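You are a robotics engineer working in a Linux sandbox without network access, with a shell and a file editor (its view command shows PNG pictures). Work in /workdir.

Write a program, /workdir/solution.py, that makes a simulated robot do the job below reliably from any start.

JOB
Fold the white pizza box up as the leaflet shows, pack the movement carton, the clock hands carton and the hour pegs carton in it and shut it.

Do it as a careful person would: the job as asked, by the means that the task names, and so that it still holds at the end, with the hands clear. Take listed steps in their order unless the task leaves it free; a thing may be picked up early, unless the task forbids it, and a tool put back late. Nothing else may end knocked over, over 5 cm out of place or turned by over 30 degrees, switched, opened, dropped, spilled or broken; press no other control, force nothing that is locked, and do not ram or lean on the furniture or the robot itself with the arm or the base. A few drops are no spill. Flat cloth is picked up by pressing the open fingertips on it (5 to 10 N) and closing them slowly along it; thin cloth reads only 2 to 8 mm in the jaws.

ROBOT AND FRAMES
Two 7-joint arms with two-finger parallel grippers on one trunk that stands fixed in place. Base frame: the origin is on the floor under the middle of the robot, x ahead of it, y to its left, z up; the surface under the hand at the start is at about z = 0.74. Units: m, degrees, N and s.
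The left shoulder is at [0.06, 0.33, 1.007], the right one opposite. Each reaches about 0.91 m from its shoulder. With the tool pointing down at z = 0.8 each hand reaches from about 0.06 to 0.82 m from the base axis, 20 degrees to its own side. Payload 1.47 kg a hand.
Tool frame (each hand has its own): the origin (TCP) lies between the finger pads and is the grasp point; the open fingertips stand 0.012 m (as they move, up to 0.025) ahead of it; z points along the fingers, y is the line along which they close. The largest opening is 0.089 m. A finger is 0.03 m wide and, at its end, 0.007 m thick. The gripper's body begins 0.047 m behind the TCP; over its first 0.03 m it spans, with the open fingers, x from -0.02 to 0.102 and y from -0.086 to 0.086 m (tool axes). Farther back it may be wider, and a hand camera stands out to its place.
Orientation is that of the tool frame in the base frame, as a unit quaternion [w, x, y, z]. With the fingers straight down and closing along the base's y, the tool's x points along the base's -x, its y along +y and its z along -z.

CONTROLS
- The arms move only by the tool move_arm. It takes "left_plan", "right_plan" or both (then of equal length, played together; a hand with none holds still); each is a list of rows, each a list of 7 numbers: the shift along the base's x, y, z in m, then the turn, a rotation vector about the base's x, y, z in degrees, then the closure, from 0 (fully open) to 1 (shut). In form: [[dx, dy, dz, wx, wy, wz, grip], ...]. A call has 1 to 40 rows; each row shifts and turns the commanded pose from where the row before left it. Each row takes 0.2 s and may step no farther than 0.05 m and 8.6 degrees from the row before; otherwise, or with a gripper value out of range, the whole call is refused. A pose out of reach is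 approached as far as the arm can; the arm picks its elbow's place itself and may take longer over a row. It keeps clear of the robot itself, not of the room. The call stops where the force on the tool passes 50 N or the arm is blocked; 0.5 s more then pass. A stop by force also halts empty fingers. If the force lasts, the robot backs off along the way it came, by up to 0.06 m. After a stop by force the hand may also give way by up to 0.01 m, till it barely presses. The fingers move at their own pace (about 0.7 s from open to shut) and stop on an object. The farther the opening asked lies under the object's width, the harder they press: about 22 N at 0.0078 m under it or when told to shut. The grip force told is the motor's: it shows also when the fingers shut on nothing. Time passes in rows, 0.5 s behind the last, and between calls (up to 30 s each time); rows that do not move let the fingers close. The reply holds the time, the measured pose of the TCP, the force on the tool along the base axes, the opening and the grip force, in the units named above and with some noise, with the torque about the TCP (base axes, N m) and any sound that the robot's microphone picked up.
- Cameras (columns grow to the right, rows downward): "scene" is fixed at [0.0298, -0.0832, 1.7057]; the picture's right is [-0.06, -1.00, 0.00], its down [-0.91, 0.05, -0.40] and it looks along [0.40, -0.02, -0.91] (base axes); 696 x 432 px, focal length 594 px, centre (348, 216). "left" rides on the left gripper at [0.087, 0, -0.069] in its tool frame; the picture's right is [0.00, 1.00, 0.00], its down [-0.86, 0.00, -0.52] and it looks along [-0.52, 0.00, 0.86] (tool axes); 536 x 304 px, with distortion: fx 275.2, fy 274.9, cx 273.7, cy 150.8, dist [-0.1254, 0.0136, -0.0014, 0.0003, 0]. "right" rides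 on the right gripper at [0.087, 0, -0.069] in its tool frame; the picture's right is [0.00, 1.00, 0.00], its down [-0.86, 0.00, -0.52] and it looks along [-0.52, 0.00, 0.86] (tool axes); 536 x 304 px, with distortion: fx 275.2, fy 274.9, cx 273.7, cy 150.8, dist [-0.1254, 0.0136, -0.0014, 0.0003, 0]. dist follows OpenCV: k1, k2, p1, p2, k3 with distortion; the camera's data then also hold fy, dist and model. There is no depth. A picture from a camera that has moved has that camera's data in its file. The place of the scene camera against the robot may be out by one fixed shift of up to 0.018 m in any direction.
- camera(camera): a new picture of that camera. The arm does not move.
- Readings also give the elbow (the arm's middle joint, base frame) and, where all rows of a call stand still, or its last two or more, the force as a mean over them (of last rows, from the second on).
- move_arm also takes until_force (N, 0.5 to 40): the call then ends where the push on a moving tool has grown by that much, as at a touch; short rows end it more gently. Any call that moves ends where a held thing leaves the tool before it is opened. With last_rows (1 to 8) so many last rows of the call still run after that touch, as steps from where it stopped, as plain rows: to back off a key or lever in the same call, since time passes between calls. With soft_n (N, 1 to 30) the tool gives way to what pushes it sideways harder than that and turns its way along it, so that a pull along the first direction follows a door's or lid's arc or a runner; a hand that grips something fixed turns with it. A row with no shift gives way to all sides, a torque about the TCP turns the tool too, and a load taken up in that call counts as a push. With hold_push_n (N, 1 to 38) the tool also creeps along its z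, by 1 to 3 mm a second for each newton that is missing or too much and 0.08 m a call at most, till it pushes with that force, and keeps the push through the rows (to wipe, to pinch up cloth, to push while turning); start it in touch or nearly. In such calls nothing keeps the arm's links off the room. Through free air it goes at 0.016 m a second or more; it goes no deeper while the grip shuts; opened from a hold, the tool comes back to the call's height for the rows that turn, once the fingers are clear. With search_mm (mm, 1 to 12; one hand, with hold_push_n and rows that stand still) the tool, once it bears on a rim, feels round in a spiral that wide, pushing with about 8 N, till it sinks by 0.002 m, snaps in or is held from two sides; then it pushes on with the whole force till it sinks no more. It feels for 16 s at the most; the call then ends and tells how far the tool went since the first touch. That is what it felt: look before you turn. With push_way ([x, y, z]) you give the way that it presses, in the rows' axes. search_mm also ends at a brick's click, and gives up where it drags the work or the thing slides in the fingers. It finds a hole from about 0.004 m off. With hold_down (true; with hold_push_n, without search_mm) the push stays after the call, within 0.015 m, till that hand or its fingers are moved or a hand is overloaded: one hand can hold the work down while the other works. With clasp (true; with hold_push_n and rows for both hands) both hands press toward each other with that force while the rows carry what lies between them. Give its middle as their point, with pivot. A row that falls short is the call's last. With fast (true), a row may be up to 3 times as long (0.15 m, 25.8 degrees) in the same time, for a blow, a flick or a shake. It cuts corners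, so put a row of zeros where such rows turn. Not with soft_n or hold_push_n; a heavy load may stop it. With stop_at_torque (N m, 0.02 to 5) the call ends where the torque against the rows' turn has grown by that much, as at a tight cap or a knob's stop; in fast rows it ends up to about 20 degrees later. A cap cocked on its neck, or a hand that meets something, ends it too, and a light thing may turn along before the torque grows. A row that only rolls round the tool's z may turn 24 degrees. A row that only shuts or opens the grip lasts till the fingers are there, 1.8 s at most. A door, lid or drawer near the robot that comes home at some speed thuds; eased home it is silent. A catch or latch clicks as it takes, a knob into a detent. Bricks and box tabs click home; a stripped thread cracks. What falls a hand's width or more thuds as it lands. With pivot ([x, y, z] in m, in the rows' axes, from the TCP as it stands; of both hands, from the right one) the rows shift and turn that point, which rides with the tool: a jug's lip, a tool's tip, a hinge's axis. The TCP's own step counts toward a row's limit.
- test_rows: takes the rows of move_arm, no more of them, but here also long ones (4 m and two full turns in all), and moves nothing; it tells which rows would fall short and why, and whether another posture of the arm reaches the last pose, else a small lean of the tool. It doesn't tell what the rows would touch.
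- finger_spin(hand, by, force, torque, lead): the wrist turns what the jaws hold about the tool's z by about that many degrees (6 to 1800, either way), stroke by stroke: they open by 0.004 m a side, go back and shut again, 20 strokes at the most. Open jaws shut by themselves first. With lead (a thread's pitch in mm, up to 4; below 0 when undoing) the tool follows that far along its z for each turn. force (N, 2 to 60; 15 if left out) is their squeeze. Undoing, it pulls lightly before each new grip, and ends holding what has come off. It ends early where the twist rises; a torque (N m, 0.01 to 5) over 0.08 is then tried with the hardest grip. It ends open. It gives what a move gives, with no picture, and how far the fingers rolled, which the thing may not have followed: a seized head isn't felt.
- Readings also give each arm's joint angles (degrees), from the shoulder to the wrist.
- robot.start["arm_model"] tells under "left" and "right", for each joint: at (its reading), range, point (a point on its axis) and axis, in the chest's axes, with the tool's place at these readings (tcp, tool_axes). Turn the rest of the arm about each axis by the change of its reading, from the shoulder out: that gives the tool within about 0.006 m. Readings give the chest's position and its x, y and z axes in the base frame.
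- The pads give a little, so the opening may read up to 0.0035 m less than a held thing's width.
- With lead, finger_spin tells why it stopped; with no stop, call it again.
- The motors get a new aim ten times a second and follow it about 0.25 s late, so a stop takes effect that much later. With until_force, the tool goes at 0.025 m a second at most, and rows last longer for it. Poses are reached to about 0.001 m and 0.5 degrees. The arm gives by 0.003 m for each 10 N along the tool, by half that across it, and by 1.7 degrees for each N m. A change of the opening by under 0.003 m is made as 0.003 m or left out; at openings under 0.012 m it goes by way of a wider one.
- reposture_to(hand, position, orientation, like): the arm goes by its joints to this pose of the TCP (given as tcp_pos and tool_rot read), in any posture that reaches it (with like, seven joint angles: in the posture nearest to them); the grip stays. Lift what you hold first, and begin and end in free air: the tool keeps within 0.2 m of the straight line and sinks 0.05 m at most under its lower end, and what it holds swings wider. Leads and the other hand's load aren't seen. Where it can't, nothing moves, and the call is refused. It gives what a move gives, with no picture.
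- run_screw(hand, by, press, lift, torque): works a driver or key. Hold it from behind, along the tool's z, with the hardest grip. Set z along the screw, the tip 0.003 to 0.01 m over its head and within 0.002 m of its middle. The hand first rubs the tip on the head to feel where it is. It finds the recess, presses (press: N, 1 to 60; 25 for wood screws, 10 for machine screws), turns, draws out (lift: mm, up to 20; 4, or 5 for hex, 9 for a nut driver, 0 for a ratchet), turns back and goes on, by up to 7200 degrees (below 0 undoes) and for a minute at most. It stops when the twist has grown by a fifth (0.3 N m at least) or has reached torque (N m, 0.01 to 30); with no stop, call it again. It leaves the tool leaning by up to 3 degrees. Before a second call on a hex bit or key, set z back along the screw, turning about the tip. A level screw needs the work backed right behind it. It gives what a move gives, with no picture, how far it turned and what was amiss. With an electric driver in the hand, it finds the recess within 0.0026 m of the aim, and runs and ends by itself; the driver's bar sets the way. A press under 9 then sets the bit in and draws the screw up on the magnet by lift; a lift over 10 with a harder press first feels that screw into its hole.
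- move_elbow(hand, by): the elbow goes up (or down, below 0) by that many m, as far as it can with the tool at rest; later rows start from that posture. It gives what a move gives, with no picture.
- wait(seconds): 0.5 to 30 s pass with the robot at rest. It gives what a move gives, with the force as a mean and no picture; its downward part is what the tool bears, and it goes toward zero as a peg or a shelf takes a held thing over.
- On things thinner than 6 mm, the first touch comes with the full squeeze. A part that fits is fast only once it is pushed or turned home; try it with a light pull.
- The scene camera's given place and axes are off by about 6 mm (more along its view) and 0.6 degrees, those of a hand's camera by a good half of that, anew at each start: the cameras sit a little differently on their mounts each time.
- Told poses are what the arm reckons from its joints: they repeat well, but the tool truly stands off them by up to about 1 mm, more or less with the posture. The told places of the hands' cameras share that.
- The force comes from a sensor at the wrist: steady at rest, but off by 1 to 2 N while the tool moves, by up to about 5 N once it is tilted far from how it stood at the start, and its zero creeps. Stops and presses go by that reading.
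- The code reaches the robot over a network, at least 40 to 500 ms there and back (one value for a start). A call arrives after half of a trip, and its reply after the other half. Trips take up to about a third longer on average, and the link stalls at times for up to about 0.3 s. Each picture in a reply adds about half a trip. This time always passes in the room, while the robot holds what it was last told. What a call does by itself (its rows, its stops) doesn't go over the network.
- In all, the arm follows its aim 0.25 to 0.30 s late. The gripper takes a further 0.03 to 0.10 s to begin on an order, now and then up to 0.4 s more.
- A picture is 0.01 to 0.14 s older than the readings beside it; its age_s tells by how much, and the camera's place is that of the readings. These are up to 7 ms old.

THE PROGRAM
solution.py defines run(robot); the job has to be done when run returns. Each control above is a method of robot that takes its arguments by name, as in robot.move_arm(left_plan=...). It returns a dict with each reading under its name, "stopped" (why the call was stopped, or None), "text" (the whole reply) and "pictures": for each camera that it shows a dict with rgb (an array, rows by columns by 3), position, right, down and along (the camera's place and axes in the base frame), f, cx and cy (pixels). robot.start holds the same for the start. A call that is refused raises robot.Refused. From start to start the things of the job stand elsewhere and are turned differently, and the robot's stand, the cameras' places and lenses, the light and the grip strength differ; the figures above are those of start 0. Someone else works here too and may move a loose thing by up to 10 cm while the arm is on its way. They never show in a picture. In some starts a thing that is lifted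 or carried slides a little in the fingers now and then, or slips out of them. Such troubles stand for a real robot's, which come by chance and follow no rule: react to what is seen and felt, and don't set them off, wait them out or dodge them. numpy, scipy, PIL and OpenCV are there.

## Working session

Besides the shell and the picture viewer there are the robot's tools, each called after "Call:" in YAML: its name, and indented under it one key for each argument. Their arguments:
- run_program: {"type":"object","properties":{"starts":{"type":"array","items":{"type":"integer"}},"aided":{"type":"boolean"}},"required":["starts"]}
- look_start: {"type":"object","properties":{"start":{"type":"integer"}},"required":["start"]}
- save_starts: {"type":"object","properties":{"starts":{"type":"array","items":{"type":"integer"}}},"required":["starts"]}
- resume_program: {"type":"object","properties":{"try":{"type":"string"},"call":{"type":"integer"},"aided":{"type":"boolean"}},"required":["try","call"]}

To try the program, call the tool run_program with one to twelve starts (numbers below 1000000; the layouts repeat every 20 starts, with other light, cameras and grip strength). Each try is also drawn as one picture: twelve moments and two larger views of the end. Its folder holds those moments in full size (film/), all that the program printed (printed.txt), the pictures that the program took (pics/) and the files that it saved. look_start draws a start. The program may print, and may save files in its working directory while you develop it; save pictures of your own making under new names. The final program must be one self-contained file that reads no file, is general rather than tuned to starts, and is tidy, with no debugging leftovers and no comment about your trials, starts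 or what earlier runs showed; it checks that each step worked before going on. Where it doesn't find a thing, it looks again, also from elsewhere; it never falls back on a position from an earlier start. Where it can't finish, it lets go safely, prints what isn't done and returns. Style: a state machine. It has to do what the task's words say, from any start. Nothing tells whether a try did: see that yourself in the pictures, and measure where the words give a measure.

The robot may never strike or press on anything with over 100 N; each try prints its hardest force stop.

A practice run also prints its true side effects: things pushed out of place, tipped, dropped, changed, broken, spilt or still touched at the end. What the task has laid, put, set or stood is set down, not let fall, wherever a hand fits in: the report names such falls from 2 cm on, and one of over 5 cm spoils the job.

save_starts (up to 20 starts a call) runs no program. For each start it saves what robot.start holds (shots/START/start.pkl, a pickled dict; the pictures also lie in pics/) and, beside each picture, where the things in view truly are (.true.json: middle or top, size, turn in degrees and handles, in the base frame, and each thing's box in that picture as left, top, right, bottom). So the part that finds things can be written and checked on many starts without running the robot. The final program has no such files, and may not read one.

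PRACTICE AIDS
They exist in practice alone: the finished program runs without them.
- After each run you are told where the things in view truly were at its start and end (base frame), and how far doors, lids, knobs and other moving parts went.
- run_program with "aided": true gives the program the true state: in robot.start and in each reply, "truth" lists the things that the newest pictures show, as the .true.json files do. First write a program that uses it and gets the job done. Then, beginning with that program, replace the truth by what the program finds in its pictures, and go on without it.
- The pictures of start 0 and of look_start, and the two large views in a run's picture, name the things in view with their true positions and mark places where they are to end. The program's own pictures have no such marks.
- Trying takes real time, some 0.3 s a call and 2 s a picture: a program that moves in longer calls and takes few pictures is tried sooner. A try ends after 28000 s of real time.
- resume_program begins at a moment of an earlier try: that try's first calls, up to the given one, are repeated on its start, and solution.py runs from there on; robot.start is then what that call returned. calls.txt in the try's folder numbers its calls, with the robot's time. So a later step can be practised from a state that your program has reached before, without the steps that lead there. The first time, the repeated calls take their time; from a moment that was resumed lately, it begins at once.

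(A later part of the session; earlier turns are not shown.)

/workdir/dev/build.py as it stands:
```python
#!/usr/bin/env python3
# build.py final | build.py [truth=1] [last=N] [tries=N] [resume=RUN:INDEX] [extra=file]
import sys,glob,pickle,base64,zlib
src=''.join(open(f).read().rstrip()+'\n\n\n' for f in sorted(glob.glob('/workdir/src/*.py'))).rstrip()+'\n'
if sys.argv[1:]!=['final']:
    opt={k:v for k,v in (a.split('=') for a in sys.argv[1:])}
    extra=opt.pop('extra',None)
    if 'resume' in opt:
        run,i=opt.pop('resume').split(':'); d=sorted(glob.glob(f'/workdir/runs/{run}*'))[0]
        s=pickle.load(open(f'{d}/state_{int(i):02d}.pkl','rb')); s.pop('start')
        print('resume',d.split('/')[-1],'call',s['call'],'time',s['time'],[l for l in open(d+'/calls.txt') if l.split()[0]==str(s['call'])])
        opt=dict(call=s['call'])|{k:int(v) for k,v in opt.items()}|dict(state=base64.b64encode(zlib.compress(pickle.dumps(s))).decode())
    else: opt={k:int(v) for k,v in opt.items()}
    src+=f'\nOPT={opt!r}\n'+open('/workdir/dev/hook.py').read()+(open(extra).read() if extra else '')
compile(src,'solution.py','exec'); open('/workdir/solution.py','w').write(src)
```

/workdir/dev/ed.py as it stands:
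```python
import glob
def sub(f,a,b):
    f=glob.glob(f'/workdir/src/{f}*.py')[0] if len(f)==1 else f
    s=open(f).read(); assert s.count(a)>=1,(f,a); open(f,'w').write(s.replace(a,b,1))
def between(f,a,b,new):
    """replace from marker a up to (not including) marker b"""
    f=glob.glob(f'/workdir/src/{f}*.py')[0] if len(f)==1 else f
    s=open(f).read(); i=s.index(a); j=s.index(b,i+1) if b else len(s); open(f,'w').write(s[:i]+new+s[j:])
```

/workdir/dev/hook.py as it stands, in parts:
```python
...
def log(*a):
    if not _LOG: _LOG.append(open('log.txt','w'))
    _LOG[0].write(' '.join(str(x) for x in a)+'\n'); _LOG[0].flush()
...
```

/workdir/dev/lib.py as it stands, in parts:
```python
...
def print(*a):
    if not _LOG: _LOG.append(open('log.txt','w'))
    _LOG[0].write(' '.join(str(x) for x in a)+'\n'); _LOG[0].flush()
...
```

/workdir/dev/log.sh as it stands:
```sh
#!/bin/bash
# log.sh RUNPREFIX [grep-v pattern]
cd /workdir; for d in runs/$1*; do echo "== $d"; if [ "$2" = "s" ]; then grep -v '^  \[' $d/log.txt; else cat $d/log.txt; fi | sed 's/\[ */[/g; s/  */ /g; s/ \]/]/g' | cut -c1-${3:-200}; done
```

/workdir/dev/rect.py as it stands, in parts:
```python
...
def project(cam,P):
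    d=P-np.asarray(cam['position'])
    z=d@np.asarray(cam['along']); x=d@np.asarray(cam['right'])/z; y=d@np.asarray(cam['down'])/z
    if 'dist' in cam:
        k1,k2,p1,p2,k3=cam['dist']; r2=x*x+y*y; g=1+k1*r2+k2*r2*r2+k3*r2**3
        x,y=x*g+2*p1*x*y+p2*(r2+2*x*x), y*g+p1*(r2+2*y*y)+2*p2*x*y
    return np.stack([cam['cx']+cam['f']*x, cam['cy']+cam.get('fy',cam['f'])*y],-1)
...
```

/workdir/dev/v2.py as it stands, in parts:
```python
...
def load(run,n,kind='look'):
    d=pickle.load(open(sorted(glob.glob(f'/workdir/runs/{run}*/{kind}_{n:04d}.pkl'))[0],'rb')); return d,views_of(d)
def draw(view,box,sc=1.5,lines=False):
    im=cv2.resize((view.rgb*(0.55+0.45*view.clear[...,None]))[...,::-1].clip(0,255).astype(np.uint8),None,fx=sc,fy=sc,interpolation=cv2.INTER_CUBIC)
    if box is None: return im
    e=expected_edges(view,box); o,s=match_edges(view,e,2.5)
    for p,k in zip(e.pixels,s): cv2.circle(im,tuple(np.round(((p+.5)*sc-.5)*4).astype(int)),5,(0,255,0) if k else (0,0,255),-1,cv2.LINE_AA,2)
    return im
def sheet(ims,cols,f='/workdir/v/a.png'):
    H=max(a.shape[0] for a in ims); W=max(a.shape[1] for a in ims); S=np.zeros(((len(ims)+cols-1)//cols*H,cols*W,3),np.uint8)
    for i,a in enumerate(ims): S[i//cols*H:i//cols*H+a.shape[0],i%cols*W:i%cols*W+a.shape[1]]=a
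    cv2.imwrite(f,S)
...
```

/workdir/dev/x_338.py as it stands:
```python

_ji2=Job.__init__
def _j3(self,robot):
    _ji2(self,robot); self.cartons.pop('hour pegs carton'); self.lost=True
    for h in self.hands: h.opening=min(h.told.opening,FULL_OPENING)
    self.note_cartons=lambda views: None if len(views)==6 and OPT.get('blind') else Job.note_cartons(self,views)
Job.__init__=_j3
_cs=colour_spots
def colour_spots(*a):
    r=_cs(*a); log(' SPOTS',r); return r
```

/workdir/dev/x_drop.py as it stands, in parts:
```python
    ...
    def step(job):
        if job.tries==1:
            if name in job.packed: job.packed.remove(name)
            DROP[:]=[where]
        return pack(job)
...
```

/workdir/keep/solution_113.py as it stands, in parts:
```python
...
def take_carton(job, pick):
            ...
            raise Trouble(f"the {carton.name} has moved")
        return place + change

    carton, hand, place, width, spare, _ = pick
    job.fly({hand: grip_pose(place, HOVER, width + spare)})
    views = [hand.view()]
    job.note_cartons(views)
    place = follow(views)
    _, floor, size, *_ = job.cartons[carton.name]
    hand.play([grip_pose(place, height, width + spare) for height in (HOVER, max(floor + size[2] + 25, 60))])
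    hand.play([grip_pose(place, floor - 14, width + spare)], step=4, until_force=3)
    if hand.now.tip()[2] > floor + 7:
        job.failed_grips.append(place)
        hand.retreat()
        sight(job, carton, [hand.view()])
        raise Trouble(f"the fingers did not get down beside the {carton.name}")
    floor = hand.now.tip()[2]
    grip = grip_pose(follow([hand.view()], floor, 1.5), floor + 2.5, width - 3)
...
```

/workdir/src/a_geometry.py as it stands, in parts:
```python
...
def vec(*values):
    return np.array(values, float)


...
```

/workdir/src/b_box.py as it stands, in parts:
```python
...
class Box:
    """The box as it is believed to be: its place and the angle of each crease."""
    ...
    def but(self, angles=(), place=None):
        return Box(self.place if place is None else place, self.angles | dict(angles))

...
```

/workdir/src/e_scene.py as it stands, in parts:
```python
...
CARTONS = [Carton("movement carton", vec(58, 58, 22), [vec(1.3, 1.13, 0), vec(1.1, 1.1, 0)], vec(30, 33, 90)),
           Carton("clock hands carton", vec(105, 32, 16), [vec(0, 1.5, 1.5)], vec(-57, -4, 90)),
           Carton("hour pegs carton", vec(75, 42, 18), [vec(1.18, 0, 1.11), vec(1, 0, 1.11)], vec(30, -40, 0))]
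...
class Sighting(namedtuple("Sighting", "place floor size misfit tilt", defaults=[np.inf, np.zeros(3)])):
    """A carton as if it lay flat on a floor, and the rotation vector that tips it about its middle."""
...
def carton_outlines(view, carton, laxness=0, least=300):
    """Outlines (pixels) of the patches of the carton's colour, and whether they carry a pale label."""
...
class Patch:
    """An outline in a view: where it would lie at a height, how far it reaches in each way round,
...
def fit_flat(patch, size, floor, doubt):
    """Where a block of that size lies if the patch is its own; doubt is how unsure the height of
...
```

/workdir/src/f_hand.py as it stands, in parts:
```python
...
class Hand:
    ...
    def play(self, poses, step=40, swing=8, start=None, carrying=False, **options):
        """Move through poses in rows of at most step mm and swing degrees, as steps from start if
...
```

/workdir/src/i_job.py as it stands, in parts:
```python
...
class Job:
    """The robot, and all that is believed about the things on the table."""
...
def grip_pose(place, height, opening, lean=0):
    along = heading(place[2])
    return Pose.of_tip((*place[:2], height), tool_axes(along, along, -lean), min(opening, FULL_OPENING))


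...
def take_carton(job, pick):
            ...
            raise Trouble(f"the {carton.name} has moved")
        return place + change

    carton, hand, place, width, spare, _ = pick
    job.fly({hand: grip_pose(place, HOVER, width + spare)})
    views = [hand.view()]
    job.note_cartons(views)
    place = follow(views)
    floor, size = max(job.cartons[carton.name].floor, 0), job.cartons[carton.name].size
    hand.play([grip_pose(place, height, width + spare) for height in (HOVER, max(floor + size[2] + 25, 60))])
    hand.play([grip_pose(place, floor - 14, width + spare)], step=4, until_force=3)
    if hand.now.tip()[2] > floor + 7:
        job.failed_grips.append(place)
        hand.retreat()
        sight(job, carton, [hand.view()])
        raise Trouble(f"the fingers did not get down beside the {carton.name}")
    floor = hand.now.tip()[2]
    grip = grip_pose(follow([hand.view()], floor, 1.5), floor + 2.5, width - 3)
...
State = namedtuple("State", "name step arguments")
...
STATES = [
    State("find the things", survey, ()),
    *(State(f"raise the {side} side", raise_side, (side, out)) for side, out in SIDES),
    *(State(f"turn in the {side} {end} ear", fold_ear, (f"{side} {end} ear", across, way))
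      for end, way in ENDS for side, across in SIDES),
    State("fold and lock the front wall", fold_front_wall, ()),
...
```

```bash
cd /workdir; dev/log.sh 118 s 200;  python3 dev/build.py resume=117_start338:13 call=452 last=13 extra=dev/x_338.py
```

```text
== runs/118_start338
STATE 13 pack the third carton try 1 call 452 t 0 02:03:11
 LOOK 464 seen 0.88 moved [-0.5 0.3 -0.1] 
 LOOK 464 seen 0.88 moved [-0.5 0.3 -0.1] 
 LOOK 476 seen 0.87 moved [-0.1 0.1 -0.] 
 ASKEW 476 6 hour None None
 SPOTS [array([498.4, 20.4, 12.])]
 ASKEW 483 9 hour None None
 ASKEW 483 3 hour [500. 20. 6.] yaw 47 tilt 1 h 18 misfit 1.1 None
 PLAN margin 24 box [452.4 -158.2 -9.2] work left cam0 lean0@-180 [30. -40. 6.] hold - 0.0s
 LOOK 486 seen 0.69 moved [0.2 -0.7 -0.1] 
 CARTON 488 hour [498. 18. 47.] floor -8 h 18 misfit 1.1 None
 CARTON 488 hour [498. 18. 47.] floor -8 h 18 misfit 1.1 None
 CARTON 492 hour [498. 18. 47.] floor -7 h 18 misfit 1.0 None
PRINT pack the third carton: the fingers did not get down beside the hour pegs carton
FAILED pack the third carton
STATE 13 pack the third carton try 2 call 492 t 1114 02:04:39
 PLAN margin 24 box [452.6 -159. -9.4] work left cam90 lean0@-180 [30. -40. 6.] hold - 0.0s
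 LOOK 494 seen 0.96 moved [0. -0.1 0.] 
 CARTON 496 hour [500. 21. 46.] floor -1 h 18 misfit 1.1 None
 CARTON 496 hour [500. 21. 46.] floor -1 h 18 misfit 1.1 None
 CARTON 499 hour [500. 21. 47.] floor 0 h 18 misfit 1.4 None
 CARTON 502 hour [476. -204. 170.] floor 65 h 18 misfit 0.9 None
 LOOK 508 seen 0.99 moved [0. -0.1 0.1] 
 CARTON 508 hour [477. -205. 170.] floor -1 h 18 misfit 0.7 None
 DONE 508
PRINT The box is folded, packed and shut.
resume 117_start338 call 416 time 957.7 ['416 958.2 s camera\n']
```

Call:
resume_program:
  try: "114_start338"
  call: 452

```text
start 338: the program ran to its end; ended at 1130 s after 49 calls; force stops 0; side effects: none; picture: runs/119_start338/film.png
truly, at the start (base frame, m): white pizza box middle [0.429, -0.141, 0.741], turned 177.0 degrees; movement carton middle [0.358, 0.19, 0.763], turned -90.0 degrees; white pizza box inside top [0.429, -0.143, 0.743], turned 177.0 degrees; clock hands carton middle [0.443, 0.19, 0.76], turned -90.0 degrees; hour pegs carton middle [0.518, 0.19, 0.761], turned -90.0 degrees; order goods board middle [0.438, 0.19, 0.746], turned -90.0 degrees; white pizza box back wall middle [0.423, -0.257, 0.741], turned to -0.0 degrees (shut 90.0, open 0.0); white pizza box left side middle [0.55, -0.147, 0.741], turned to 0.0 degrees (shut 90.0, open 0.0); white pizza box front wall middle [0.435, -0.025, 0.741], turned to -0.0 degrees (shut 90.0, open 0.0); white pizza box inner wall middle [0.438, 0.03, 0.741], turned to 0.0 degrees (shut 90.0, open 0.0); white pizza box right side middle [0.308, -0.135, 0.741], turned to 0.0 degrees (shut 90.0, open 0.0); white pizza box wall top middle [0.437, 0.003, 0.741], turned to -0.0 degrees (shut 90.0, open 0.0); white pizza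 box left back ear middle [0.544, -0.263, 0.741], turned to 0.0 degrees (shut 90.0, open 0.0); white pizza box right back ear middle [0.302, -0.25, 0.741], turned to 0.0 degrees (shut 90.0, open 0.0); white pizza box left front ear middle [0.556, -0.03, 0.741], turned to -0.0 degrees (shut 90.0, open 0.0); box folding leaflet middle [0.708, -0.217, 0.873], turned -93.0 degrees
truly, at the end (base frame, m): white pizza box middle [0.451, -0.159, 0.741], turned 171.0 degrees; movement carton middle [0.487, -0.13, 0.754], turned -99.0 degrees; white pizza box inside top [0.451, -0.16, 0.743], turned 171.0 degrees; clock hands carton middle [0.394, -0.156, 0.751], turned 81.0 degrees; hour pegs carton middle [0.475, -0.202, 0.752], turned -9.0 degrees; white pizza box left back ear middle [0.505, -0.258, 0.766], turned to 87.7 degrees (shut 90.0, open 0.0); white pizza box left side middle [0.547, -0.174, 0.766], turned to 89.5 degrees (shut 90.0, open 0.0); white pizza box right back ear middle [0.368, -0.237, 0.766], turned to 86.0 degrees (shut 90.0, open 0.0); white pizza box wall top middle [0.466, -0.071, 0.791], turned to 90.2 degrees (shut 90.0, open 0.0); white pizza box back wall middle [0.433, -0.274, 0.741], turned to 0.0 degrees (shut 90.0, open 0.0); white pizza box inner wall middle [0.465, -0.075, 0.766], turned to 88.9 degrees (shut 90.0, open 0.0); white pizza box right side middle [0.356, -0.143, 0.766], turned to 89.2 degrees (shut 90.0, open 0.0); white pizza box right front ear middle [0.399, -0.061, 0.766], turned to 89.6 degrees (shut 90.0, open 0.0); white pizza box left lid wing middle [0.502, -0.401, 0.76], turned to 98.7 degrees (shut 90.0, open 0.0); box folding leaflet middle [0.708, -0.217, 0.873], turned -93.0 degrees; white pizza box lid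 middle [0.415, -0.383, 0.742], turned to -0.0 degrees (shut 90.0, open 0.0)
truly, parts that move: white pizza box back wall turns from 90 (shut) to 0 (open) degrees: -0 at the start, -0 to -0 on the way, 0 at the end; white pizza box left side turns from 90 (shut) to 0 (open) degrees: 0 at the start, 0 to 89.5 on the way, 89.5 at the end; white pizza box front wall turns from 90 (shut) to 0 (open) degrees: -0 at the start, -0 to 89.4 on the way, 89.4 at the end; white pizza box inner wall turns from 90 (shut) to 0 (open) degrees: 0 at the start, 0 to 88.9 on the way, 88.9 at the end; white pizza box right side turns from 90 (shut) to 0 (open) degrees: 0 at the start, 0 to 89.2 on the way, 89.2 at the end; white pizza box wall top turns from 90 (shut) to 0 (open) degrees: -0 at the start, -0 to 90.2 on the way, 90.2 at the end; white pizza box left back ear turns from 90 (shut) to 0 (open) degrees: 0 at the start, 0 to 87.7 on the way, 87.7 at the end; white pizza box right back ear turns from 90 (shut) to 0 (open) degrees: 0 at the start, 0 to 86 on the way, 86 at the end
pack the third carton: the fingers did not get down beside the hour pegs carton
The box is folded, packed and shut.
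```

```bash
cd /workdir; dev/log.sh 119 s 200
```

```text
== runs/119_start338
STATE 13 pack the third carton try 1 call 452 t 0 02:05:50
 LOOK 464 seen 0.87 moved [-0.5 0.3 -0.1] 
 LOOK 464 seen 0.87 moved [-0.5 0.3 -0.1] 
 LOOK 476 seen 0.89 moved [-0.1 0. -0.] 
 CARTON 476 hour [502. 18. 47.] floor -3 h 18 misfit 1.3 None
 ASKEW 476 6 hour None None
 PLAN margin 24 box [452.5 -158.3 -9.2] work left cam0 lean0@-180 [30. -40. 6.] hold - 0.0s
 LOOK 479 seen 0.64 moved [-0.1 -1. -0.2] 
 CARTON 481 hour [498. 18. 46.] floor -8 h 18 misfit 1.1 None
 CARTON 481 hour [498. 18. 46.] floor -8 h 18 misfit 1.1 None
 CARTON 485 hour [498. 18. 47.] floor -7 h 18 misfit 1.0 None
PRINT pack the third carton: the fingers did not get down beside the hour pegs carton
FAILED pack the third carton
STATE 13 pack the third carton try 2 call 485 t 1093 02:06:58
 PLAN margin 24 box [452.4 -159.2 -9.4] work left cam90 lean0@-180 [30. -40. 6.] hold - 0.0s
 LOOK 487 seen 0.98 moved [0.3 0. 0.] 
 CARTON 489 hour [500. 21. 47.] floor -1 h 18 misfit 1.1 None
 CARTON 489 hour [500. 21. 47.] floor -1 h 18 misfit 1.1 None
 CARTON 492 hour [500. 20. 47.] floor 0 h 18 misfit 1.4 None
 CARTON 495 hour [476. -203. 170.] floor 67 h 18 misfit 1.0 None
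 LOOK 501 seen 0.96 moved [0. -0.1 0.1] 
 CARTON 501 hour [476. -205. 170.] floor -1 h 18 misfit 0.7 None
 DONE 501
PRINT The box is folded, packed and shut.
```

```bash
cd /workdir/dev; cat > /tmp/e.py <<'E'
from ed import *
sub('i','''    _, floor, size, *_ = job.cartons[carton.name]
    hand.play([grip_pose(place, height''','''    floor, size = max(job.cartons[carton.name].floor, 0), job.cartons[carton.name].size
    hand.play([grip_pose(place, height''')
E
PYTHONPATH=. python3 /tmp/e.py; cd ..; cat > dev/x_336.py <<'E'

_ji2=Job.__init__
def _j3(self,robot):
    _ji2(self,robot)
    for h in self.hands: h.opening=0
    self.hands[0].holding=True
    self.box=self.box.but({'far wing':90.6},vec(463,-201,-1))
    real=STATES[0]
    STATES[0]=State(real.name,lambda job: job.tries==1 or real.step(job,*real.arguments),())
Job.__init__=_j3
E
python3 dev/build.py resume=117_start336:9 call=359 last=10 extra=dev/x_336.py
```

```text
resume 117_start336 call 312 time 592.0 ['312 592.0 s move_arm\n']
```

Call:
resume_program:
  try: "114_start336"
  call: 359

```text
start 336: the program ran to its end; ended at 745 s after 55 calls; force stops 0; side effects: none; picture: runs/120_start336/film.png
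truly, at the start (base frame, m): white pizza box middle [0.485, -0.228, 0.741], turned 163.0 degrees; movement carton middle [0.592, 0.081, 0.763], turned 86.0 degrees; white pizza box inside top [0.484, -0.23, 0.743], turned 163.0 degrees; clock hands carton middle [0.508, 0.088, 0.76], turned 86.0 degrees; hour pegs carton middle [0.433, 0.093, 0.761], turned 86.0 degrees; order goods board middle [0.513, 0.087, 0.746], turned 86.0 degrees; white pizza box right side middle [0.369, -0.193, 0.741], turned to 0.0 degrees (shut 90.0, open 0.0); white pizza box right back ear middle [0.335, -0.304, 0.741], turned to 0.0 degrees (shut 90.0, open 0.0); white pizza box back wall middle [0.451, -0.34, 0.741], turned to -0.0 degrees (shut 90.0, open 0.0); green cloth middle [0.582, 0.379, 0.757], its own corners [[0.541, 0.494, 0.741], [0.57, 0.403, 0.74], [0.698, 0.283, 0.741], [0.517, 0.343, 0.741]], 25% lying open; white pizza box right front ear middle [0.403, -0.081, 0.741], turned to -0.0 degrees (shut 90.0, open 0.0); white pizza box front wall middle [0.518, -0.117, 0.741], turned to -0.0 degrees (shut 90.0, open 0.0); white pizza box right lid wing middle [0.311, -0.417, 0.741], turned to 0.0 degrees (shut 90.0, open 0.0); white pizza box inner wall middle [0.534, -0.064, 0.741], turned to 0.0 degrees (shut 90.0, open 0.0); white pizza box lid middle [0.418, -0.446, 0.741], turned to 0.0 degrees (shut 90.0, open 0.0); white pizza box wall top middle [0.527, -0.09, 0.741], turned to -0.0 degrees (shut 90.0, open 0.0)
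truly, at the end (base frame, m): white pizza box middle [0.462, -0.199, 0.742], turned 179.0 degrees; white pizza box inside top [0.462, -0.201, 0.743], turned 179.0 degrees; clock hands carton middle [0.508, 0.088, 0.76], turned 86.0 degrees; hour pegs carton middle [0.433, 0.093, 0.761], turned 86.0 degrees; white pizza box lid flap middle [0.458, -0.525, 0.757], turned to 51.8 degrees (shut 90.0, open 0.0); white pizza box right back ear middle [0.392, -0.287, 0.766], turned to 87.6 degrees (shut 90.0, open 0.0); white pizza box left back ear middle [0.53, -0.29, 0.766], turned to 86.8 degrees (shut 90.0, open 0.0); white pizza box back wall middle [0.461, -0.315, 0.742], turned to -0.0 degrees (shut 90.0, open 0.0); white pizza box right side middle [0.366, -0.198, 0.766], turned to 90.1 degrees (shut 90.0, open 0.0); white pizza box left side middle [0.559, -0.2, 0.766], turned to 89.7 degrees (shut 90.0, open 0.0); white pizza box wall top middle [0.464, -0.111, 0.79], turned to 93.9 degrees (shut 90.0, open 0.0); white pizza box inner wall middle [0.464, -0.114, 0.766], turned to 85.2 degrees (shut 90.0, open 0.0); white pizza box front wall middle [0.464, -0.107, 0.766], turned to 89.4 degrees (shut 90.0, open 0.0); white pizza box lid middle [0.459, -0.426, 0.741], turned to 0.0 degrees (shut 90.0, open 0.0); white pizza box left lid wing middle [0.551, -0.431, 0.761], turned to 91.3 degrees (shut 90.0, open 0.0); white pizza box right lid wing middle [0.37, -0.428, 0.76], turned to 96.7 degrees (shut 90.0, open 0.0)
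truly, parts that move: white pizza box right side turns from 90 (shut) to 0 (open) degrees: 0 at the start, 0 to 152.2 on the way, 90.1 at the end; white pizza box right back ear turns from 90 (shut) to 0 (open) degrees: 0 at the start, -50.6 to 154.6 on the way, 87.6 at the end; white pizza box back wall turns from 90 (shut) to 0 (open) degrees: -0 at the start, -0.1 to -0 on the way, -0 at the end; white pizza box right front ear turns from 90 (shut) to 0 (open) degrees: -0 at the start, -50.7 to 151.9 on the way, 89.6 at the end; white pizza box front wall turns from 90 (shut) to 0 (open) degrees: -0 at the start, -0 to 90.5 on the way, 89.4 at the end; white pizza box right lid wing turns from 90 (shut) to 0 (open) degrees: 0 at the start, 0 to 165.2 on the way, 96.7 at the end; white pizza box inner wall turns from 90 (shut) to 0 (open) degrees: 0 at the start, 0 to 110.4 on the way, 85.2 at the end; white pizza box lid turns from 90 (shut) to 0 (open) degrees: 0 at the start, 0 to 5.2 on the way, 0 at the end
raise the far wing: the left hand fell short in row 7 (row 7: the arm would meet the other arm; short by 0.013 m and 0.0 degrees)
The box is folded, packed and shut.
```

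```bash
cd /workdir; dev/log.sh 120 x 220 | head -60
```

```text
== runs/120_start336
STATE 9 raise the far wing try 1 call 359 t 0 02:33:34
 [360] 660 lift_off l[-103.1 -137.9 111.1] F[0.1 0.9 -0.5] w0 left hand out of reach, approached as far as the arm can=row 7 (row 7: the arm would meet the other arm; short by 0.013 m and 0.0 degrees)
PRINT raise the far wing: the left hand fell short in row 7 (row 7: the arm would meet the other arm; short by 0.013 m and 0.0 degrees)
 [361] 661 draw_aside l[-103.9 -88.1 110.5] F[0.2 0.9 -0.9] w0
 [362] 662 retreat l[-104.5 -88.6 124.6] F[0.4 0.7 -0.7] w0
 [363] 663 draw_aside r[140.9 -297.7 124.5] F[0.2 0.8 -0.1] w0
 [364] 664 draw_aside l[-105.3 -38.3 125.4] F[0.2 0.4 -0.9] w0
 [365] 666 draw_aside r[141.5 -347.2 124.7] F[0.2 0.5 -0.1] w0
FAILED raise the far wing
STATE 9 raise the far wing try 2 call 365 t 666 02:33:41
 PLAN margin 14 box [463. -201. -1.] work right cam90 lean0@-180 [73. -247. 18.] hold left cam-150 lean35@120 [-35. -215. 7.] 0.1s
 ROLLOFF left 42 [66. 22. -0. 112. -51. 26. -12.]
 [367] 670 raise_elbow left elbow off 23 left hand out of reach, approached as far as the arm can=row 1
 LOOK 370 seen 0.76 moved [0.8 0.2 0.1] 
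 [371] 674 come_down_on l[-54.5 -179.6 64.9] F[-0.4 0.4 -0.7] w0
 [372] 677 lower_to l[-39. -207.6 17.2] F[-0.4 0.6 -1.] w0
 [373] 679 touch_down l[-35.6 -213.7 5.3] F[-1.1 -0. 0.5] w0 STOP touch
 [374] 680 press l[-35.5 -213.3 4.7] F[-0.3 -1. 7.5] w0
 [375] 682 press l[-35.6 -213.4 4.2] F[-1.7 2.2 22.3] w0
 [376] 683 press l[-35.6 -213.4 4.2] F[-1.5 2.8 24.7] w0 mean 24
 LOOK 377 seen 0.85 moved [-0.9 -0.7 -0.3] 
 [378] 685 overbend r[137.4 -246.8 74.7] F[0.2 0.5 -0.2] w0
 [379] 689 lower_to r[137.6 -247.7 1.8] F[-0.3 0.7 -0.3] w0
 [380] 691 overbend r[77.9 -247.1 25.3] F[2.2 0.7 0.3] w0
 [381] 692 overbend r[75.1 -247.2 21.9] F[2.5 0.3 0.8] w0
 [382] 693 overbend r[72.3 -247.1 18.] F[1.8 -1.2 1.9] w0
 [383] 694 overbend r[71. -246.9 16.2] F[1.4 -1.3 2.5] w0
 [384] 698 overbend l[-33.7 -212.9 4.2] F[-1.5 2.6 24.7] w0 r[71. -246.8 16.2] F[1.2 -1.2 2.4] w0
 [385] 700 overbend r[104.5 -247.6 33.9] F[0.1 -0.3 1.7] w0
 [386] 701 overbend r[105.1 -247.6 78.4] F[-0.4 0.2 -0.3] w0
 [387] 702 check r[137.1 -247. 124.9] F[0.1 0.4 0.] w0
 LOOK 388 seen 0.90 lead 33 moved [1. -0.9 0.4] fwi 93
 [389] 705 lift_off l[-80.7 -133.6 120.4] F[-0.4 0.5 -1.] w0
 DONE 389
STATE 10 raise the lid's flap try 1 call 389 t 705 02:34:30
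 PLAN margin 24 box [463.9 -202.4 -0.7] work right cam0 lean0@-180 [0. -294. 19.] hold left cam180 lean35@90 [0. -155. 7.] 0.1s
 [391] 710 raise_elbow left elbow off 33 left hand out of reach, approached as far as the arm can=row 1
 LOOK 394 seen 0.90 moved [-1.1 2.8 -0.1] 
 [395] 714 come_down_on l[-0. -114.3 65.1] F[-0.7 0.3 0.2] w0
 [396] 717 lower_to l[-0.7 -147.2 17.9] F[-0.9 -0. -0.7] w0
 [397] 719 touch_down l[0.9 -152.6 5.6] F[-0.5 0.2 -0.1] w0 STOP touch
 [398] 720 press l[0.4 -152.3 4.5] F[-1.9 0.9 9.3] w0
 [399] 722 press l[0.4 -152.3 4.3] F[-1.3 3.1 23.] w0
 [400] 723 press l[0.3 -152.3 4.3] F[-0.9 1.4 26.7] w0 mean 26
 LOOK 401 seen 0.88 moved [-0. -1.1 -0.] 
 [402] 724 get_under r[-3.9 -316.2 65.1] F[0.2 0. 0.2] w89
 [403] 727 lower_to r[-4.4 -315.5 6.9] F[0.4 0.5 0.] w89
 [404] 728 touch_down r[-4.1 -316.1 3.1] F[-0. 0.3 0.] w89 STOP touch
 [405] 730 get_under r[-2.5 -311.8 2.4] F[0.1 -8.9 2.3] w89 mean 7
 [406] 732 get_under r[-2.3 -311.7 3.8] F[2.1 -7.9 1.3] w89
 [407] 733 get_under r[3.2 -311.2 3.9] F[1.6 -9.7 1.5] w89
 [408] 736 get_under r[0.6 -309.4 29.5] F[0.1 -11.8 -0.1] w89
 [409] 739 lift_flap r[0.5 -284.1 35.6] F[2. -2.9 -0.3] w55
 [410] 740 lift_flap l[0.7 -150.8 4.2] F[-2.1 3.7 28.4] w0 r[0.4 -284. 36.] F[2.1 -2.9 -0.2] w55
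 [411] 741 lift_flap r[-1. -296.7 80.4] F[-0.1 0.5 0.] w55
 [412] 742 check r[-0.3 -360.3 124.7] F[-0. 0.5 -0.2] w0
 LOOK 413 seen 0.96 lead 23 moved [-0.2 -0.2 -0.] flap 53
 [414] 745 lift_off l[-4.4 -64.4 120.4] F[-1. 0.1 -0.9] w0
 DONE 414
```

```bash
cd /workdir; sed -i 's/^_ji2=Job.__init__$/LISTS.append([(0,[(0,150,30),(90,135,70)]),(1,[(-20,135,5),(-140,60,80),(70,150,50)]),(2,[(20,128,0),(-135,90,60),(110,130,100)])])\n_ji2=Job.__init__/' dev/x_drop.py; cat >> dev/x_drop.py <<'E'
_cs=colour_spots
def colour_spots(*a):
    r=_cs(*a); log(' SPOTS',r); return r
E
python3 dev/build.py resume=117_start338:11 sc=2 extra=dev/x_drop.py
```

```text
resume 117_start338 call 383 time 876.7 ['383 876.7 s move_arm\n']
```

Call:
resume_program:
  try: "117_start338"
  call: 383
  aided: true

```text
start 338: the program ran to its end; ended at 1903 s after 432 calls; force stops 0; side effects: set pegs was dropped, not set down; hour pegs carton was let fall 6 cm into its place; picture: runs/121_start338/film.png
truly, at the start (base frame, m): white pizza box middle [0.429, -0.141, 0.741], turned 177.0 degrees; movement carton middle [0.358, 0.19, 0.763], turned -90.0 degrees; white pizza box inside top [0.429, -0.143, 0.743], turned 177.0 degrees; clock hands carton middle [0.443, 0.19, 0.76], turned -90.0 degrees; hour pegs carton middle [0.518, 0.19, 0.761], turned -90.0 degrees; order goods board middle [0.438, 0.19, 0.746], turned -90.0 degrees; white pizza box back wall middle [0.423, -0.257, 0.741], turned to -0.0 degrees (shut 90.0, open 0.0); white pizza box left side middle [0.55, -0.147, 0.741], turned to 0.0 degrees (shut 90.0, open 0.0); white pizza box front wall middle [0.435, -0.025, 0.741], turned to -0.0 degrees (shut 90.0, open 0.0); white pizza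 box inner wall middle [0.438, 0.03, 0.741], turned to 0.0 degrees (shut 90.0, open 0.0); white pizza box right side middle [0.308, -0.135, 0.741], turned to 0.0 degrees (shut 90.0, open 0.0); white pizza box wall top middle [0.437, 0.003, 0.741], turned to -0.0 degrees (shut 90.0, open 0.0); white pizza box left back ear middle [0.544, -0.263, 0.741], turned to 0.0 degrees (shut 90.0, open 0.0); white pizza box right back ear middle [0.302, -0.25, 0.741], turned to 0.0 degrees (shut 90.0, open 0.0); white pizza box left front ear middle [0.556, -0.03, 0.741], turned to -0.0 degrees (shut 90.0, open 0.0); box folding leaflet middle [0.708, -0.217, 0.873], turned -93.0 degrees
truly, at the end (base frame, m): white pizza box middle [0.451, -0.159, 0.741], turned 171.0 degrees; movement carton middle [0.486, -0.131, 0.754], turned 171.0 degrees; white pizza box inside top [0.45, -0.161, 0.743], turned 171.0 degrees; clock hands carton middle [0.394, -0.155, 0.751], turned 81.0 degrees; hour pegs carton middle [0.491, -0.036, 0.749], turned 177.0 degrees; white pizza box wall top middle [0.465, -0.072, 0.791], turned to 90.5 degrees (shut 90.0, open 0.0); white pizza box front wall middle [0.465, -0.068, 0.766], turned to 89.4 degrees (shut 90.0, open 0.0); white pizza box inner wall middle [0.464, -0.075, 0.766], turned to 88.7 degrees (shut 90.0, open 0.0); white pizza box right front ear middle [0.398, -0.061, 0.766], turned to 89.6 degrees (shut 90.0, open 0.0); white pizza box left side middle [0.546, -0.174, 0.766], turned to 89.4 degrees (shut 90.0, open 0.0); white pizza box right side middle [0.355, -0.144, 0.766], turned to 89.2 degrees (shut 90.0, open 0.0); white pizza box lid flap middle [0.399, -0.481, 0.757], turned to 50.1 degrees (shut 90.0, open 0.0); white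 pizza box left back ear middle [0.505, -0.258, 0.766], turned to 87.7 degrees (shut 90.0, open 0.0); white pizza box right lid wing middle [0.325, -0.372, 0.76], turned to 96.8 degrees (shut 90.0, open 0.0); white pizza box right back ear middle [0.368, -0.237, 0.766], turned to 86.3 degrees (shut 90.0, open 0.0); order goods board middle [0.438, 0.19, 0.746], turned -90.0 degrees
truly, parts that move: white pizza box back wall turns from 90 (shut) to 0 (open) degrees: -0 at the start, -0.1 to 0.3 on the way, 0 at the end; white pizza box left side turns from 90 (shut) to 0 (open) degrees: 0 at the start, 0 to 144.7 on the way, 89.4 at the end; white pizza box front wall turns from 90 (shut) to 0 (open) degrees: -0 at the start, -0 to 90.9 on the way, 89.4 at the end; white pizza box inner wall turns from 90 (shut) to 0 (open) degrees: 0 at the start, 0 to 110.2 on the way, 88.7 at the end; white pizza box right side turns from 90 (shut) to 0 (open) degrees: 0 at the start, 0 to 146.3 on the way, 89.2 at the end; white pizza box wall top turns from 90 (shut) to 0 (open) degrees: -0 at the start, -0 to 97.8 on the way, 90.5 at the end; white pizza box left back ear turns from 90 (shut) to 0 (open) degrees: 0 at the start, -24.6 to 152.5 on the way, 87.7 at the end; white pizza box right back ear turns from 90 (shut) to 0 (open) degrees: 0 at the start, -27.9 to 150.5 on the way, 86.3 at the end
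pack the first carton: DROPPED at 0 150 30
pack the first carton: DROPPED at 90 135 70
pack the first carton: the movement carton is not in view
pack the second carton: DROPPED at -20 135 5
pack the second carton: DROPPED at -140 60 80
pack the second carton: DROPPED at 70 150 50
pack the third carton: DROPPED at 20 128 0
pack the third carton: the hour pegs carton is not in view
pack the third carton: the hour pegs carton is not in view
pack the third carton: the hour pegs carton is not in view
pack the third carton: the hour pegs carton is not in view
pack the third carton: the hour pegs carton is not in view
pack the third carton: the hour pegs carton is not in view
pack the third carton: the hour pegs carton is not in view
Not done: pack the third carton, pack the third carton, pack the third carton
```

```bash
cd /workdir; dev/log.sh 121 s 170 | grep -v " LOOK\| PLAN\|DONE\|FAILED\|ROLLOFF" | uniq | head -150
```

```text
== runs/121_start338
STATE 11 pack the first carton try 1 call 383 t 0 02:54:54
 CARTON 388 movem [359. 190. 90.] floor 11 h 22 misfit 0.6 true [358. 190. 23.] -90.0 0
 CARTON 388 clock [445. 190. 90.] floor 10 h 16 misfit 0.3 true [443. 190. 20.] -90.0 0
 CARTON 388 hour [519. 190. 90.] floor 12 h 18 misfit 0.6 true [518. 190. 21.] -90.0 0
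 CARTON 388 movem [359. 190. 90.] floor 11 h 22 misfit 0.6 true [358. 190. 23.] -90.0 0
 CARTON 391 movem [359. 190. 90.] floor 12 h 22 misfit 1.1 true [358. 190. 23.] -90.0 0
PRINT pack the first carton: DROPPED at 0 150 30
STATE 11 pack the first carton try 2 call 396 t 910 02:55:29
 CARTON 413 movem [477. -17. 104.] floor -3 h 22 misfit 1.1 true [474. -12. 11.] 16.0 0
 CARTON 413 clock [445. 188. 90.] floor 8 h 16 misfit 0.4 true [443. 190. 20.] -90.0 0
 CARTON 413 hour [521. 188. 90.] floor 10 h 18 misfit 0.6 true [518. 190. 21.] -90.0 0
 ASKEW 413 6 movem [475. -14. 10.] yaw 107 tilt 14 h 22 misfit 1.5 true [474. -12. 11.] 16.0 0
 ASKEW 419 9 movem [475. -13. 10.] yaw 106 tilt 11 h 22 misfit 1.5 true [474. -12. 11.] 16.0 0
 ASKEW 419 6 clock [443. 189. 23.] yaw 92 tilt 9 h 16 misfit 0.3 true [443. 190. 20.] -90.0 0
 ASKEW 419 6 hour [517. 189. 25.] yaw 94 tilt 11 h 18 misfit 0.4 true [518. 190. 21.] -90.0 0
 CARTON 426 movem [474. -8. 106.] floor -8 h 22 misfit 1.3 true [474. -12. 11.] 16.0 0
 CARTON 426 clock [443. 194. 90.] floor 10 h 16 misfit 0.8 true [443. 190. 20.] -90.0 0
 CARTON 426 hour None true [518. 190. 21.] -90.0 0
 CARTON 426 movem [474. -8. 106.] floor -8 h 22 misfit 1.3 true [474. -12. 11.] 16.0 0
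 CARTON 429 movem [475. -11. 106.] floor -1 h 22 misfit 1.5 true [474. -12. 11.] 16.0 0
 CARTON 432 movem [488. -130. 80.] floor 65 h 22 misfit 0.8 true [486. -127. 77.] 170.0 1
 CARTON 438 movem [489. -131. 81.] floor 0 h 22 misfit 1.0 true [488. -129. 14.] 171.0 0
STATE 11 pack the first carton try 1 call 438 t 1008 02:57:16
 CARTON 442 movem [488. -133. 81.] floor -3 h 22 misfit 1.0 true [488. -129. 14.] 171.0 0
 CARTON 442 clock None true [443. 190. 20.] -90.0 0
 CARTON 442 hour None true [518. 190. 21.] -90.0 0
 CARTON 442 movem [488. -133. 81.] floor -3 h 22 misfit 1.0 true [488. -129. 14.] 171.0 0
 CARTON 445 movem [489. -130. 170.] floor 3 h 22 misfit 1.8 true [488. -129. 14.] 171.0 0
PRINT pack the first carton: DROPPED at 90 135 70
STATE 11 pack the first carton try 2 call 450 t 1033 02:57:41
 CARTON 463 movem [569. -46. 143.] floor -6 h 22 misfit 1.5 true [563. -39. 11.] 142.0 0
 CARTON 463 clock [445. 188. 90.] floor 8 h 16 misfit 0.4 true [443. 190. 20.] -90.0 0
 CARTON 463 hour [521. 188. 91.] floor 10 h 18 misfit 0.6 true [518. 190. 21.] -90.0 0
 ASKEW 463 6 movem [565. -42. 11.] yaw 53 tilt 9 h 22 misfit 0.8 true [563. -39. 11.] 142.0 0
 ASKEW 463 6 clock [442. 189. 26.] yaw 93 tilt 12 h 16 misfit 0.3 true [443. 190. 20.] -90.0 0
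 ASKEW 470 9 clock [444. 189. 19.] yaw 90 tilt 3 h 16 misfit 0.6 true [443. 190. 20.] -90.0 0
 ASKEW 470 6 hour [518. 189. 24.] yaw 93 tilt 7 h 18 misfit 0.4 true [518. 190. 21.] -90.0 0
 CARTON 476 movem [566. -37. 51.] floor -7 h 22 misfit 1.5 true [563. -39. 11.] 142.0 0
 CARTON 476 clock [443. 195. 90.] floor 9 h 16 misfit 0.5 true [443. 190. 20.] -90.0 0
 CARTON 476 hour [520. 194. 90.] floor 9 h 18 misfit 1.3 true [518. 190. 21.] -90.0 0
 CARTON 476 movem [566. -37. 51.] floor -7 h 22 misfit 1.5 true [563. -39. 11.] 142.0 0
 CARTON 479 movem None true [563. -39. 11.] 142.0 0
PRINT pack the first carton: the movement carton is not in view
STATE 11 pack the first carton try 3 call 480 t 1118 02:59:06
 CARTON 494 movem [569. -38. 54.] floor -4 h 22 misfit 1.4 true [563. -39. 11.] 142.0 0
 CARTON 494 clock [446. 189. 91.] floor 8 h 16 misfit 0.5 true [443. 190. 20.] -90.0 0
 CARTON 494 hour [520. 191. 90.] floor 10 h 18 misfit 0.4 true [518. 190. 21.] -90.0 0
 ASKEW 494 6 movem [566. -41. 12.] yaw 55 tilt 12 h 22 misfit 0.7 true [563. -39. 11.] 142.0 0
 ASKEW 494 6 clock [444. 189. 21.] yaw 90 tilt 6 h 16 misfit 0.5 true [443. 190. 20.] -90.0 0
 ASKEW 494 6 hour [519. 189. 22.] yaw 91 tilt 1 h 18 misfit 0.5 true [518. 190. 21.] -90.0 0
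 CARTON 499 movem [563. -41. 52.] floor -2 h 22 misfit 1.2 true [563. -39. 11.] 142.0 0
 CARTON 499 clock None true [443. 190. 20.] -90.0 0
 CARTON 499 hour None true [518. 190. 21.] -90.0 0
 CARTON 499 movem [563. -41. 52.] floor -2 h 22 misfit 1.2 true [563. -39. 11.] 142.0 0
 CARTON 502 movem [564. -40. 52.] floor 1 h 22 misfit 1.1 true [563. -39. 11.] 142.0 0
 CARTON 505 movem [489. -133. 81.] floor 65 h 22 misfit 0.9 true [488. -131. 76.] 170.0 0
 CARTON 511 movem [488. -134. 81.] floor -2 h 22 misfit 1.0 true [488. -131. 14.] 171.0 0
STATE 12 pack the second carton try 1 call 511 t 1189 03:00:20
 CARTON 516 clock [444. 189. 90.] floor 10 h 16 misfit 0.5 true [443. 190. 20.] -90.0 0
 CARTON 516 hour [519. 189. 90.] floor 11 h 18 misfit 0.5 true [518. 190. 21.] -90.0 0
 CARTON 516 clock [444. 189. 90.] floor 10 h 16 misfit 0.5 true [443. 190. 20.] -90.0 0
 CARTON 519 clock [444. 189. 90.] floor 11 h 16 misfit 0.5 true [443. 190. 20.] -90.0 0
PRINT pack the second carton: DROPPED at -20 135 5
STATE 12 pack the second carton try 2 call 524 t 1224 03:00:56
 CARTON 536 clock [452. -22. 176.] floor 7 h 16 misfit 0.4 true [454. -25. 8.] 176.0 0
 CARTON 536 hour [520. 188. 91.] floor 10 h 18 misfit 0.5 true [518. 190. 21.] -90.0 0
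 ASKEW 536 6 clock [454. -26. 10.] yaw -4 tilt 1 h 16 misfit 0.5 true [454. -25. 8.] 176.0 0
 ASKEW 536 6 hour [517. 189. 24.] yaw 93 tilt 7 h 18 misfit 0.4 true [518. 190. 21.] -90.0 0
 CARTON 543 clock [455. -26. 176.] floor 1 h 16 misfit 0.7 true [454. -25. 8.] 176.0 0
 CARTON 543 hour [518. 193. 91.] floor 8 h 18 misfit 2.1 true [518. 190. 21.] -90.0 0
 CARTON 543 clock [455. -26. 176.] floor 1 h 16 misfit 0.7 true [454. -25. 8.] 176.0 0
 CARTON 546 clock [455. -26. 176.] floor 1 h 16 misfit 0.9 true [454. -25. 8.] 176.0 0
 CARTON 549 clock [396. -151. 80.] floor 58 h 16 misfit 0.9 true [395. -152. 67.] 81.0 0
 CARTON 555 clock [397. -154. 81.] floor -1 h 16 misfit 0.5 true [395. -155. 11.] 81.0 0
STATE 12 pack the second carton try 1 call 555 t 1294 03:02:10
 CARTON 560 clock [396. -156. 81.] floor -3 h 16 misfit 0.8 true [395. -155. 11.] 81.0 0
 CARTON 560 hour None true [518. 190. 21.] -90.0 0
 CARTON 560 clock [396. -156. 81.] floor -3 h 16 misfit 0.8 true [395. -155. 11.] 81.0 0
 CARTON 563 clock [395. -156. 81.] floor 0 h 16 misfit 0.8 true [395. -155. 11.] 81.0 0
PRINT pack the second carton: DROPPED at -140 60 80
STATE 12 pack the second carton try 2 call 568 t 1325 03:02:40
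 CARTON 582 clock [325. -75. 71.] floor 5 h 16 misfit 0.6 true [325. -76. 8.] 72.0 0
 CARTON 582 hour [520. 189. 91.] floor 11 h 18 misfit 0.6 true [518. 190. 21.] -90.0 0
 ASKEW 582 6 clock [326. -77. 9.] yaw 71 tilt 2 h 16 misfit 0.9 true [325. -76. 8.] 72.0 0
 ASKEW 582 6 hour [517. 189. 25.] yaw 94 tilt 10 h 18 misfit 0.4 true [518. 190. 21.] -90.0 0
 CARTON 587 clock [326. -77. 71.] floor 0 h 16 misfit 0.7 true [325. -76. 8.] 72.0 0
 CARTON 587 hour None true [518. 190. 21.] -90.0 0
 CARTON 587 clock [326. -77. 71.] floor 0 h 16 misfit 0.7 true [325. -76. 8.] 72.0 0
 CARTON 590 clock [326. -77. 71.] floor 2 h 16 misfit 0.8 true [325. -76. 8.] 72.0 0
 CARTON 593 clock [397. -151. 81.] floor 59 h 16 misfit 0.9 true [396. -152. 68.] -99.0 0
 CARTON 599 clock [397. -153. 81.] floor -2 h 16 misfit 0.6 true [396. -154. 11.] -99.0 0
STATE 12 pack the second carton try 1 call 599 t 1396 03:03:50
 CARTON 603 clock [397. -153. 81.] floor -1 h 16 misfit 0.6 true [396. -154. 11.] -99.0 0
 CARTON 603 hour None true [518. 190. 21.] -90.0 0
 CARTON 603 clock [397. -153. 81.] floor -1 h 16 misfit 0.6 true [396. -154. 11.] -99.0 0
 CARTON 606 clock [396. -154. 81.] floor 4 h 16 misfit 0.7 true [395. -154. 11.] -99.0 0
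PRINT pack the second carton: DROPPED at 70 150 50
STATE 12 pack the second carton try 2 call 611 t 1421 03:04:14
 CARTON 624 clock [546. -23. 35.] floor 6 h 16 misfit 0.7 true [547. -25. 8.] -144.0 0
 CARTON 624 hour [520. 189. 91.] floor 12 h 18 misfit 0.5 true [518. 190. 21.] -90.0 0
 ASKEW 624 6 clock [548. -25. 10.] yaw 34 tilt 3 h 16 misfit 0.6 true [547. -25. 8.] -144.0 0
 ASKEW 624 6 hour [517. 189. 25.] yaw 93 tilt 6 h 18 misfit 0.5 true [518. 190. 21.] -90.0 0
 CARTON 631 clock [548. -25. 36.] floor 1 h 16 misfit 0.7 true [547. -25. 8.] -144.0 0
 CARTON 631 hour None true [518. 190. 21.] -90.0 0
 CARTON 631 clock [548. -25. 36.] floor 1 h 16 misfit 0.7 true [547. -25. 8.] -144.0 0
 CARTON 634 clock [548. -26. 35.] floor -0 h 16 misfit 0.6 true [547. -25. 8.] -144.0 0
 CARTON 637 clock [397. -151. 81.] floor 64 h 16 misfit 0.7 true [396. -151. 73.] 81.0 0
 CARTON 643 clock [396. -154. 80.] floor -1 h 16 misfit 0.5 true [394. -155. 11.] 81.0 0
STATE 13 pack the third carton try 1 call 643 t 1492 03:05:31
 CARTON 647 hour [519. 190. 90.] floor 13 h 18 misfit 0.7 true [518. 190. 21.] -90.0 0
 CARTON 650 hour [519. 189. 90.] floor 12 h 18 misfit 0.7 true [518. 190. 21.] -90.0 0
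PRINT pack the third carton: DROPPED at 20 128 0
STATE 13 pack the third carton try 2 call 655 t 1522 03:06:01
 CARTON 667 hour [488. -34. 177.] floor 7 h 18 misfit 0.7 true [491. -36. 9.] 177.0 0
 ASKEW 667 6 hour [492. -39. 9.] yaw -4 tilt 6 h 18 misfit 0.8 true [491. -36. 9.] 177.0 0
 CARTON 673 hour [492. -38. 177.] floor 1 h 18 misfit 1.3 true [491. -36. 9.] 177.0 0
 CARTON 676 hour None true [491. -36. 9.] 177.0 0
PRINT pack the third carton: the hour pegs carton is not in view
STATE 13 pack the third carton try 3 call 677 t 1575 03:06:53
 CARTON 691 hour [490. -38. 179.] floor 4 h 18 misfit 0.8 true [491. -36. 9.] 177.0 0
 ASKEW 691 6 hour [492. -38. 10.] yaw -4 tilt 8 h 18 misfit 0.7 true [491. -36. 9.] 177.0 0
 CARTON 697 hour [492. -37. 177.] floor 1 h 18 misfit 1.3 true [491. -36. 9.] 177.0 0
 CARTON 700 hour None true [491. -36. 9.] 177.0 0
PRINT pack the third carton: the hour pegs carton is not in view
STATE 13 pack the third carton try 4 call 701 t 1636 03:07:51
 CARTON 714 hour [489. -36. 178.] floor 7 h 18 misfit 0.6 true [491. -36. 9.] 177.0 0
 ASKEW 714 6 hour [492. -39. 9.] yaw -5 tilt 8 h 18 misfit 0.8 true [491. -36. 9.] 177.0 0
 CARTON 720 hour [492. -37. 177.] floor 1 h 18 misfit 1.2 true [491. -36. 9.] 177.0 0
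 CARTON 723 hour None true [491. -36. 9.] 177.0 0
PRINT pack the third carton: the hour pegs carton is not in view
STATE 13 pack the third carton try 5 call 724 t 1688 03:08:40
 CARTON 736 hour [489. -35. 177.] floor 7 h 18 misfit 0.7 true [491. -36. 9.] 177.0 0
 ASKEW 736 6 hour [492. -39. 9.] yaw -4 tilt 9 h 18 misfit 0.8 true [491. -36. 9.] 177.0 0
 CARTON 742 hour [492. -35. 177.] floor -5 h 18 misfit 1.3 true [491. -36. 9.] 177.0 0
 CARTON 745 hour None true [491. -36. 9.] 177.0 0
PRINT pack the third carton: the hour pegs carton is not in view
STATE 13 pack the third carton try 6 call 746 t 1739 03:09:32
 CARTON 760 hour [489. -37. 179.] floor 5 h 18 misfit 0.7 true [491. -36. 9.] 177.0 0
 ASKEW 760 6 hour [492. -38. 10.] yaw 176 tilt 9 h 18 misfit 0.7 true [491. -36. 9.] 177.0 0
 CARTON 766 hour [492. -38. 177.] floor 1 h 18 misfit 1.2 true [491. -36. 9.] 177.0 0
 CARTON 769 hour None true [491. -36. 9.] 177.0 0
PRINT pack the third carton: the hour pegs carton is not in view
STATE 13 pack the third carton try 7 call 770 t 1800 03:10:30
 CARTON 782 hour [489. -36. 179.] floor 6 h 18 misfit 0.6 true [491. -36. 9.] 177.0 0
 ASKEW 782 6 hour [492. -38. 9.] yaw -5 tilt 7 h 18 misfit 0.8 true [491. -36. 9.] 177.0 0
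 CARTON 787 hour [492. -38. 176.] floor 1 h 18 misfit 1.3 true [491. -36. 9.] 177.0 0
 CARTON 790 hour None true [491. -36. 9.] 177.0 0
PRINT pack the third carton: the hour pegs carton is not in view
STATE 13 pack the third carton try 8 call 791 t 1849 03:11:17
```

```bash
cd /workdir/dev; export OMP_NUM_THREADS=1 OPENBLAS_NUM_THREADS=1; cat > t121.py <<'E'
from v2 import *
ims=[]
for n in (479,676,745):
    d,vs=load('121',n,'carton'); v=vs[0]; c=[c for c in CARTONS if c.name==d['carton']][0]; box=Box(*d['box']); fl=d['floors']; t=d['T'][c.name]
    true=Sighting(vec(*(np.array(t['centre'])*1000)[:2],t['yaw']),0,c.size)
    for lax in range(len(c.hues)):
        im=draw(v,None,1.4)
        for p in v.project(true.corners): cv2.circle(im,tuple(np.round(p*1.4).astype(int)),3,(255,0,255),-1)
        for o,l in carton_outlines(v,c,lax):
            p=Patch(v,box,o,fl[0]+0.6*c.size[2]); s=fit_flat(p,c.size,*fl); print(n,lax,fl,l,p.whole.sum(),s.place,round(s.floor,1),round(s.misfit,2),true.place)
            cv2.polylines(im,[(o*1.4).astype(np.int32)],1,(0,255,255))
        ims.append(im)
sheet(ims,2)
E
python3 t121.py
```

```text
479 0 (np.float64(0.3609729877729393), 1.5) True 4 None 0.4 inf [563. -39. 142.]
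479 1 (np.float64(0.3609729877729393), 1.5) True 7 None 0.4 inf [563. -39. 142.]
676 0 (np.float64(0.10677014055580969), 1.5) True 0 None 0.1 inf [491. -36. 177.]
676 1 (np.float64(0.10677014055580969), 1.5) True 0 None 0.1 inf [491. -36. 177.]
745 0 (np.float64(0.20679452187109426), 1.5) True 4 None 0.2 inf [491. -36. 177.]
745 1 (np.float64(0.20679452187109426), 1.5) True 4 None 0.2 inf [491. -36. 177.]
```

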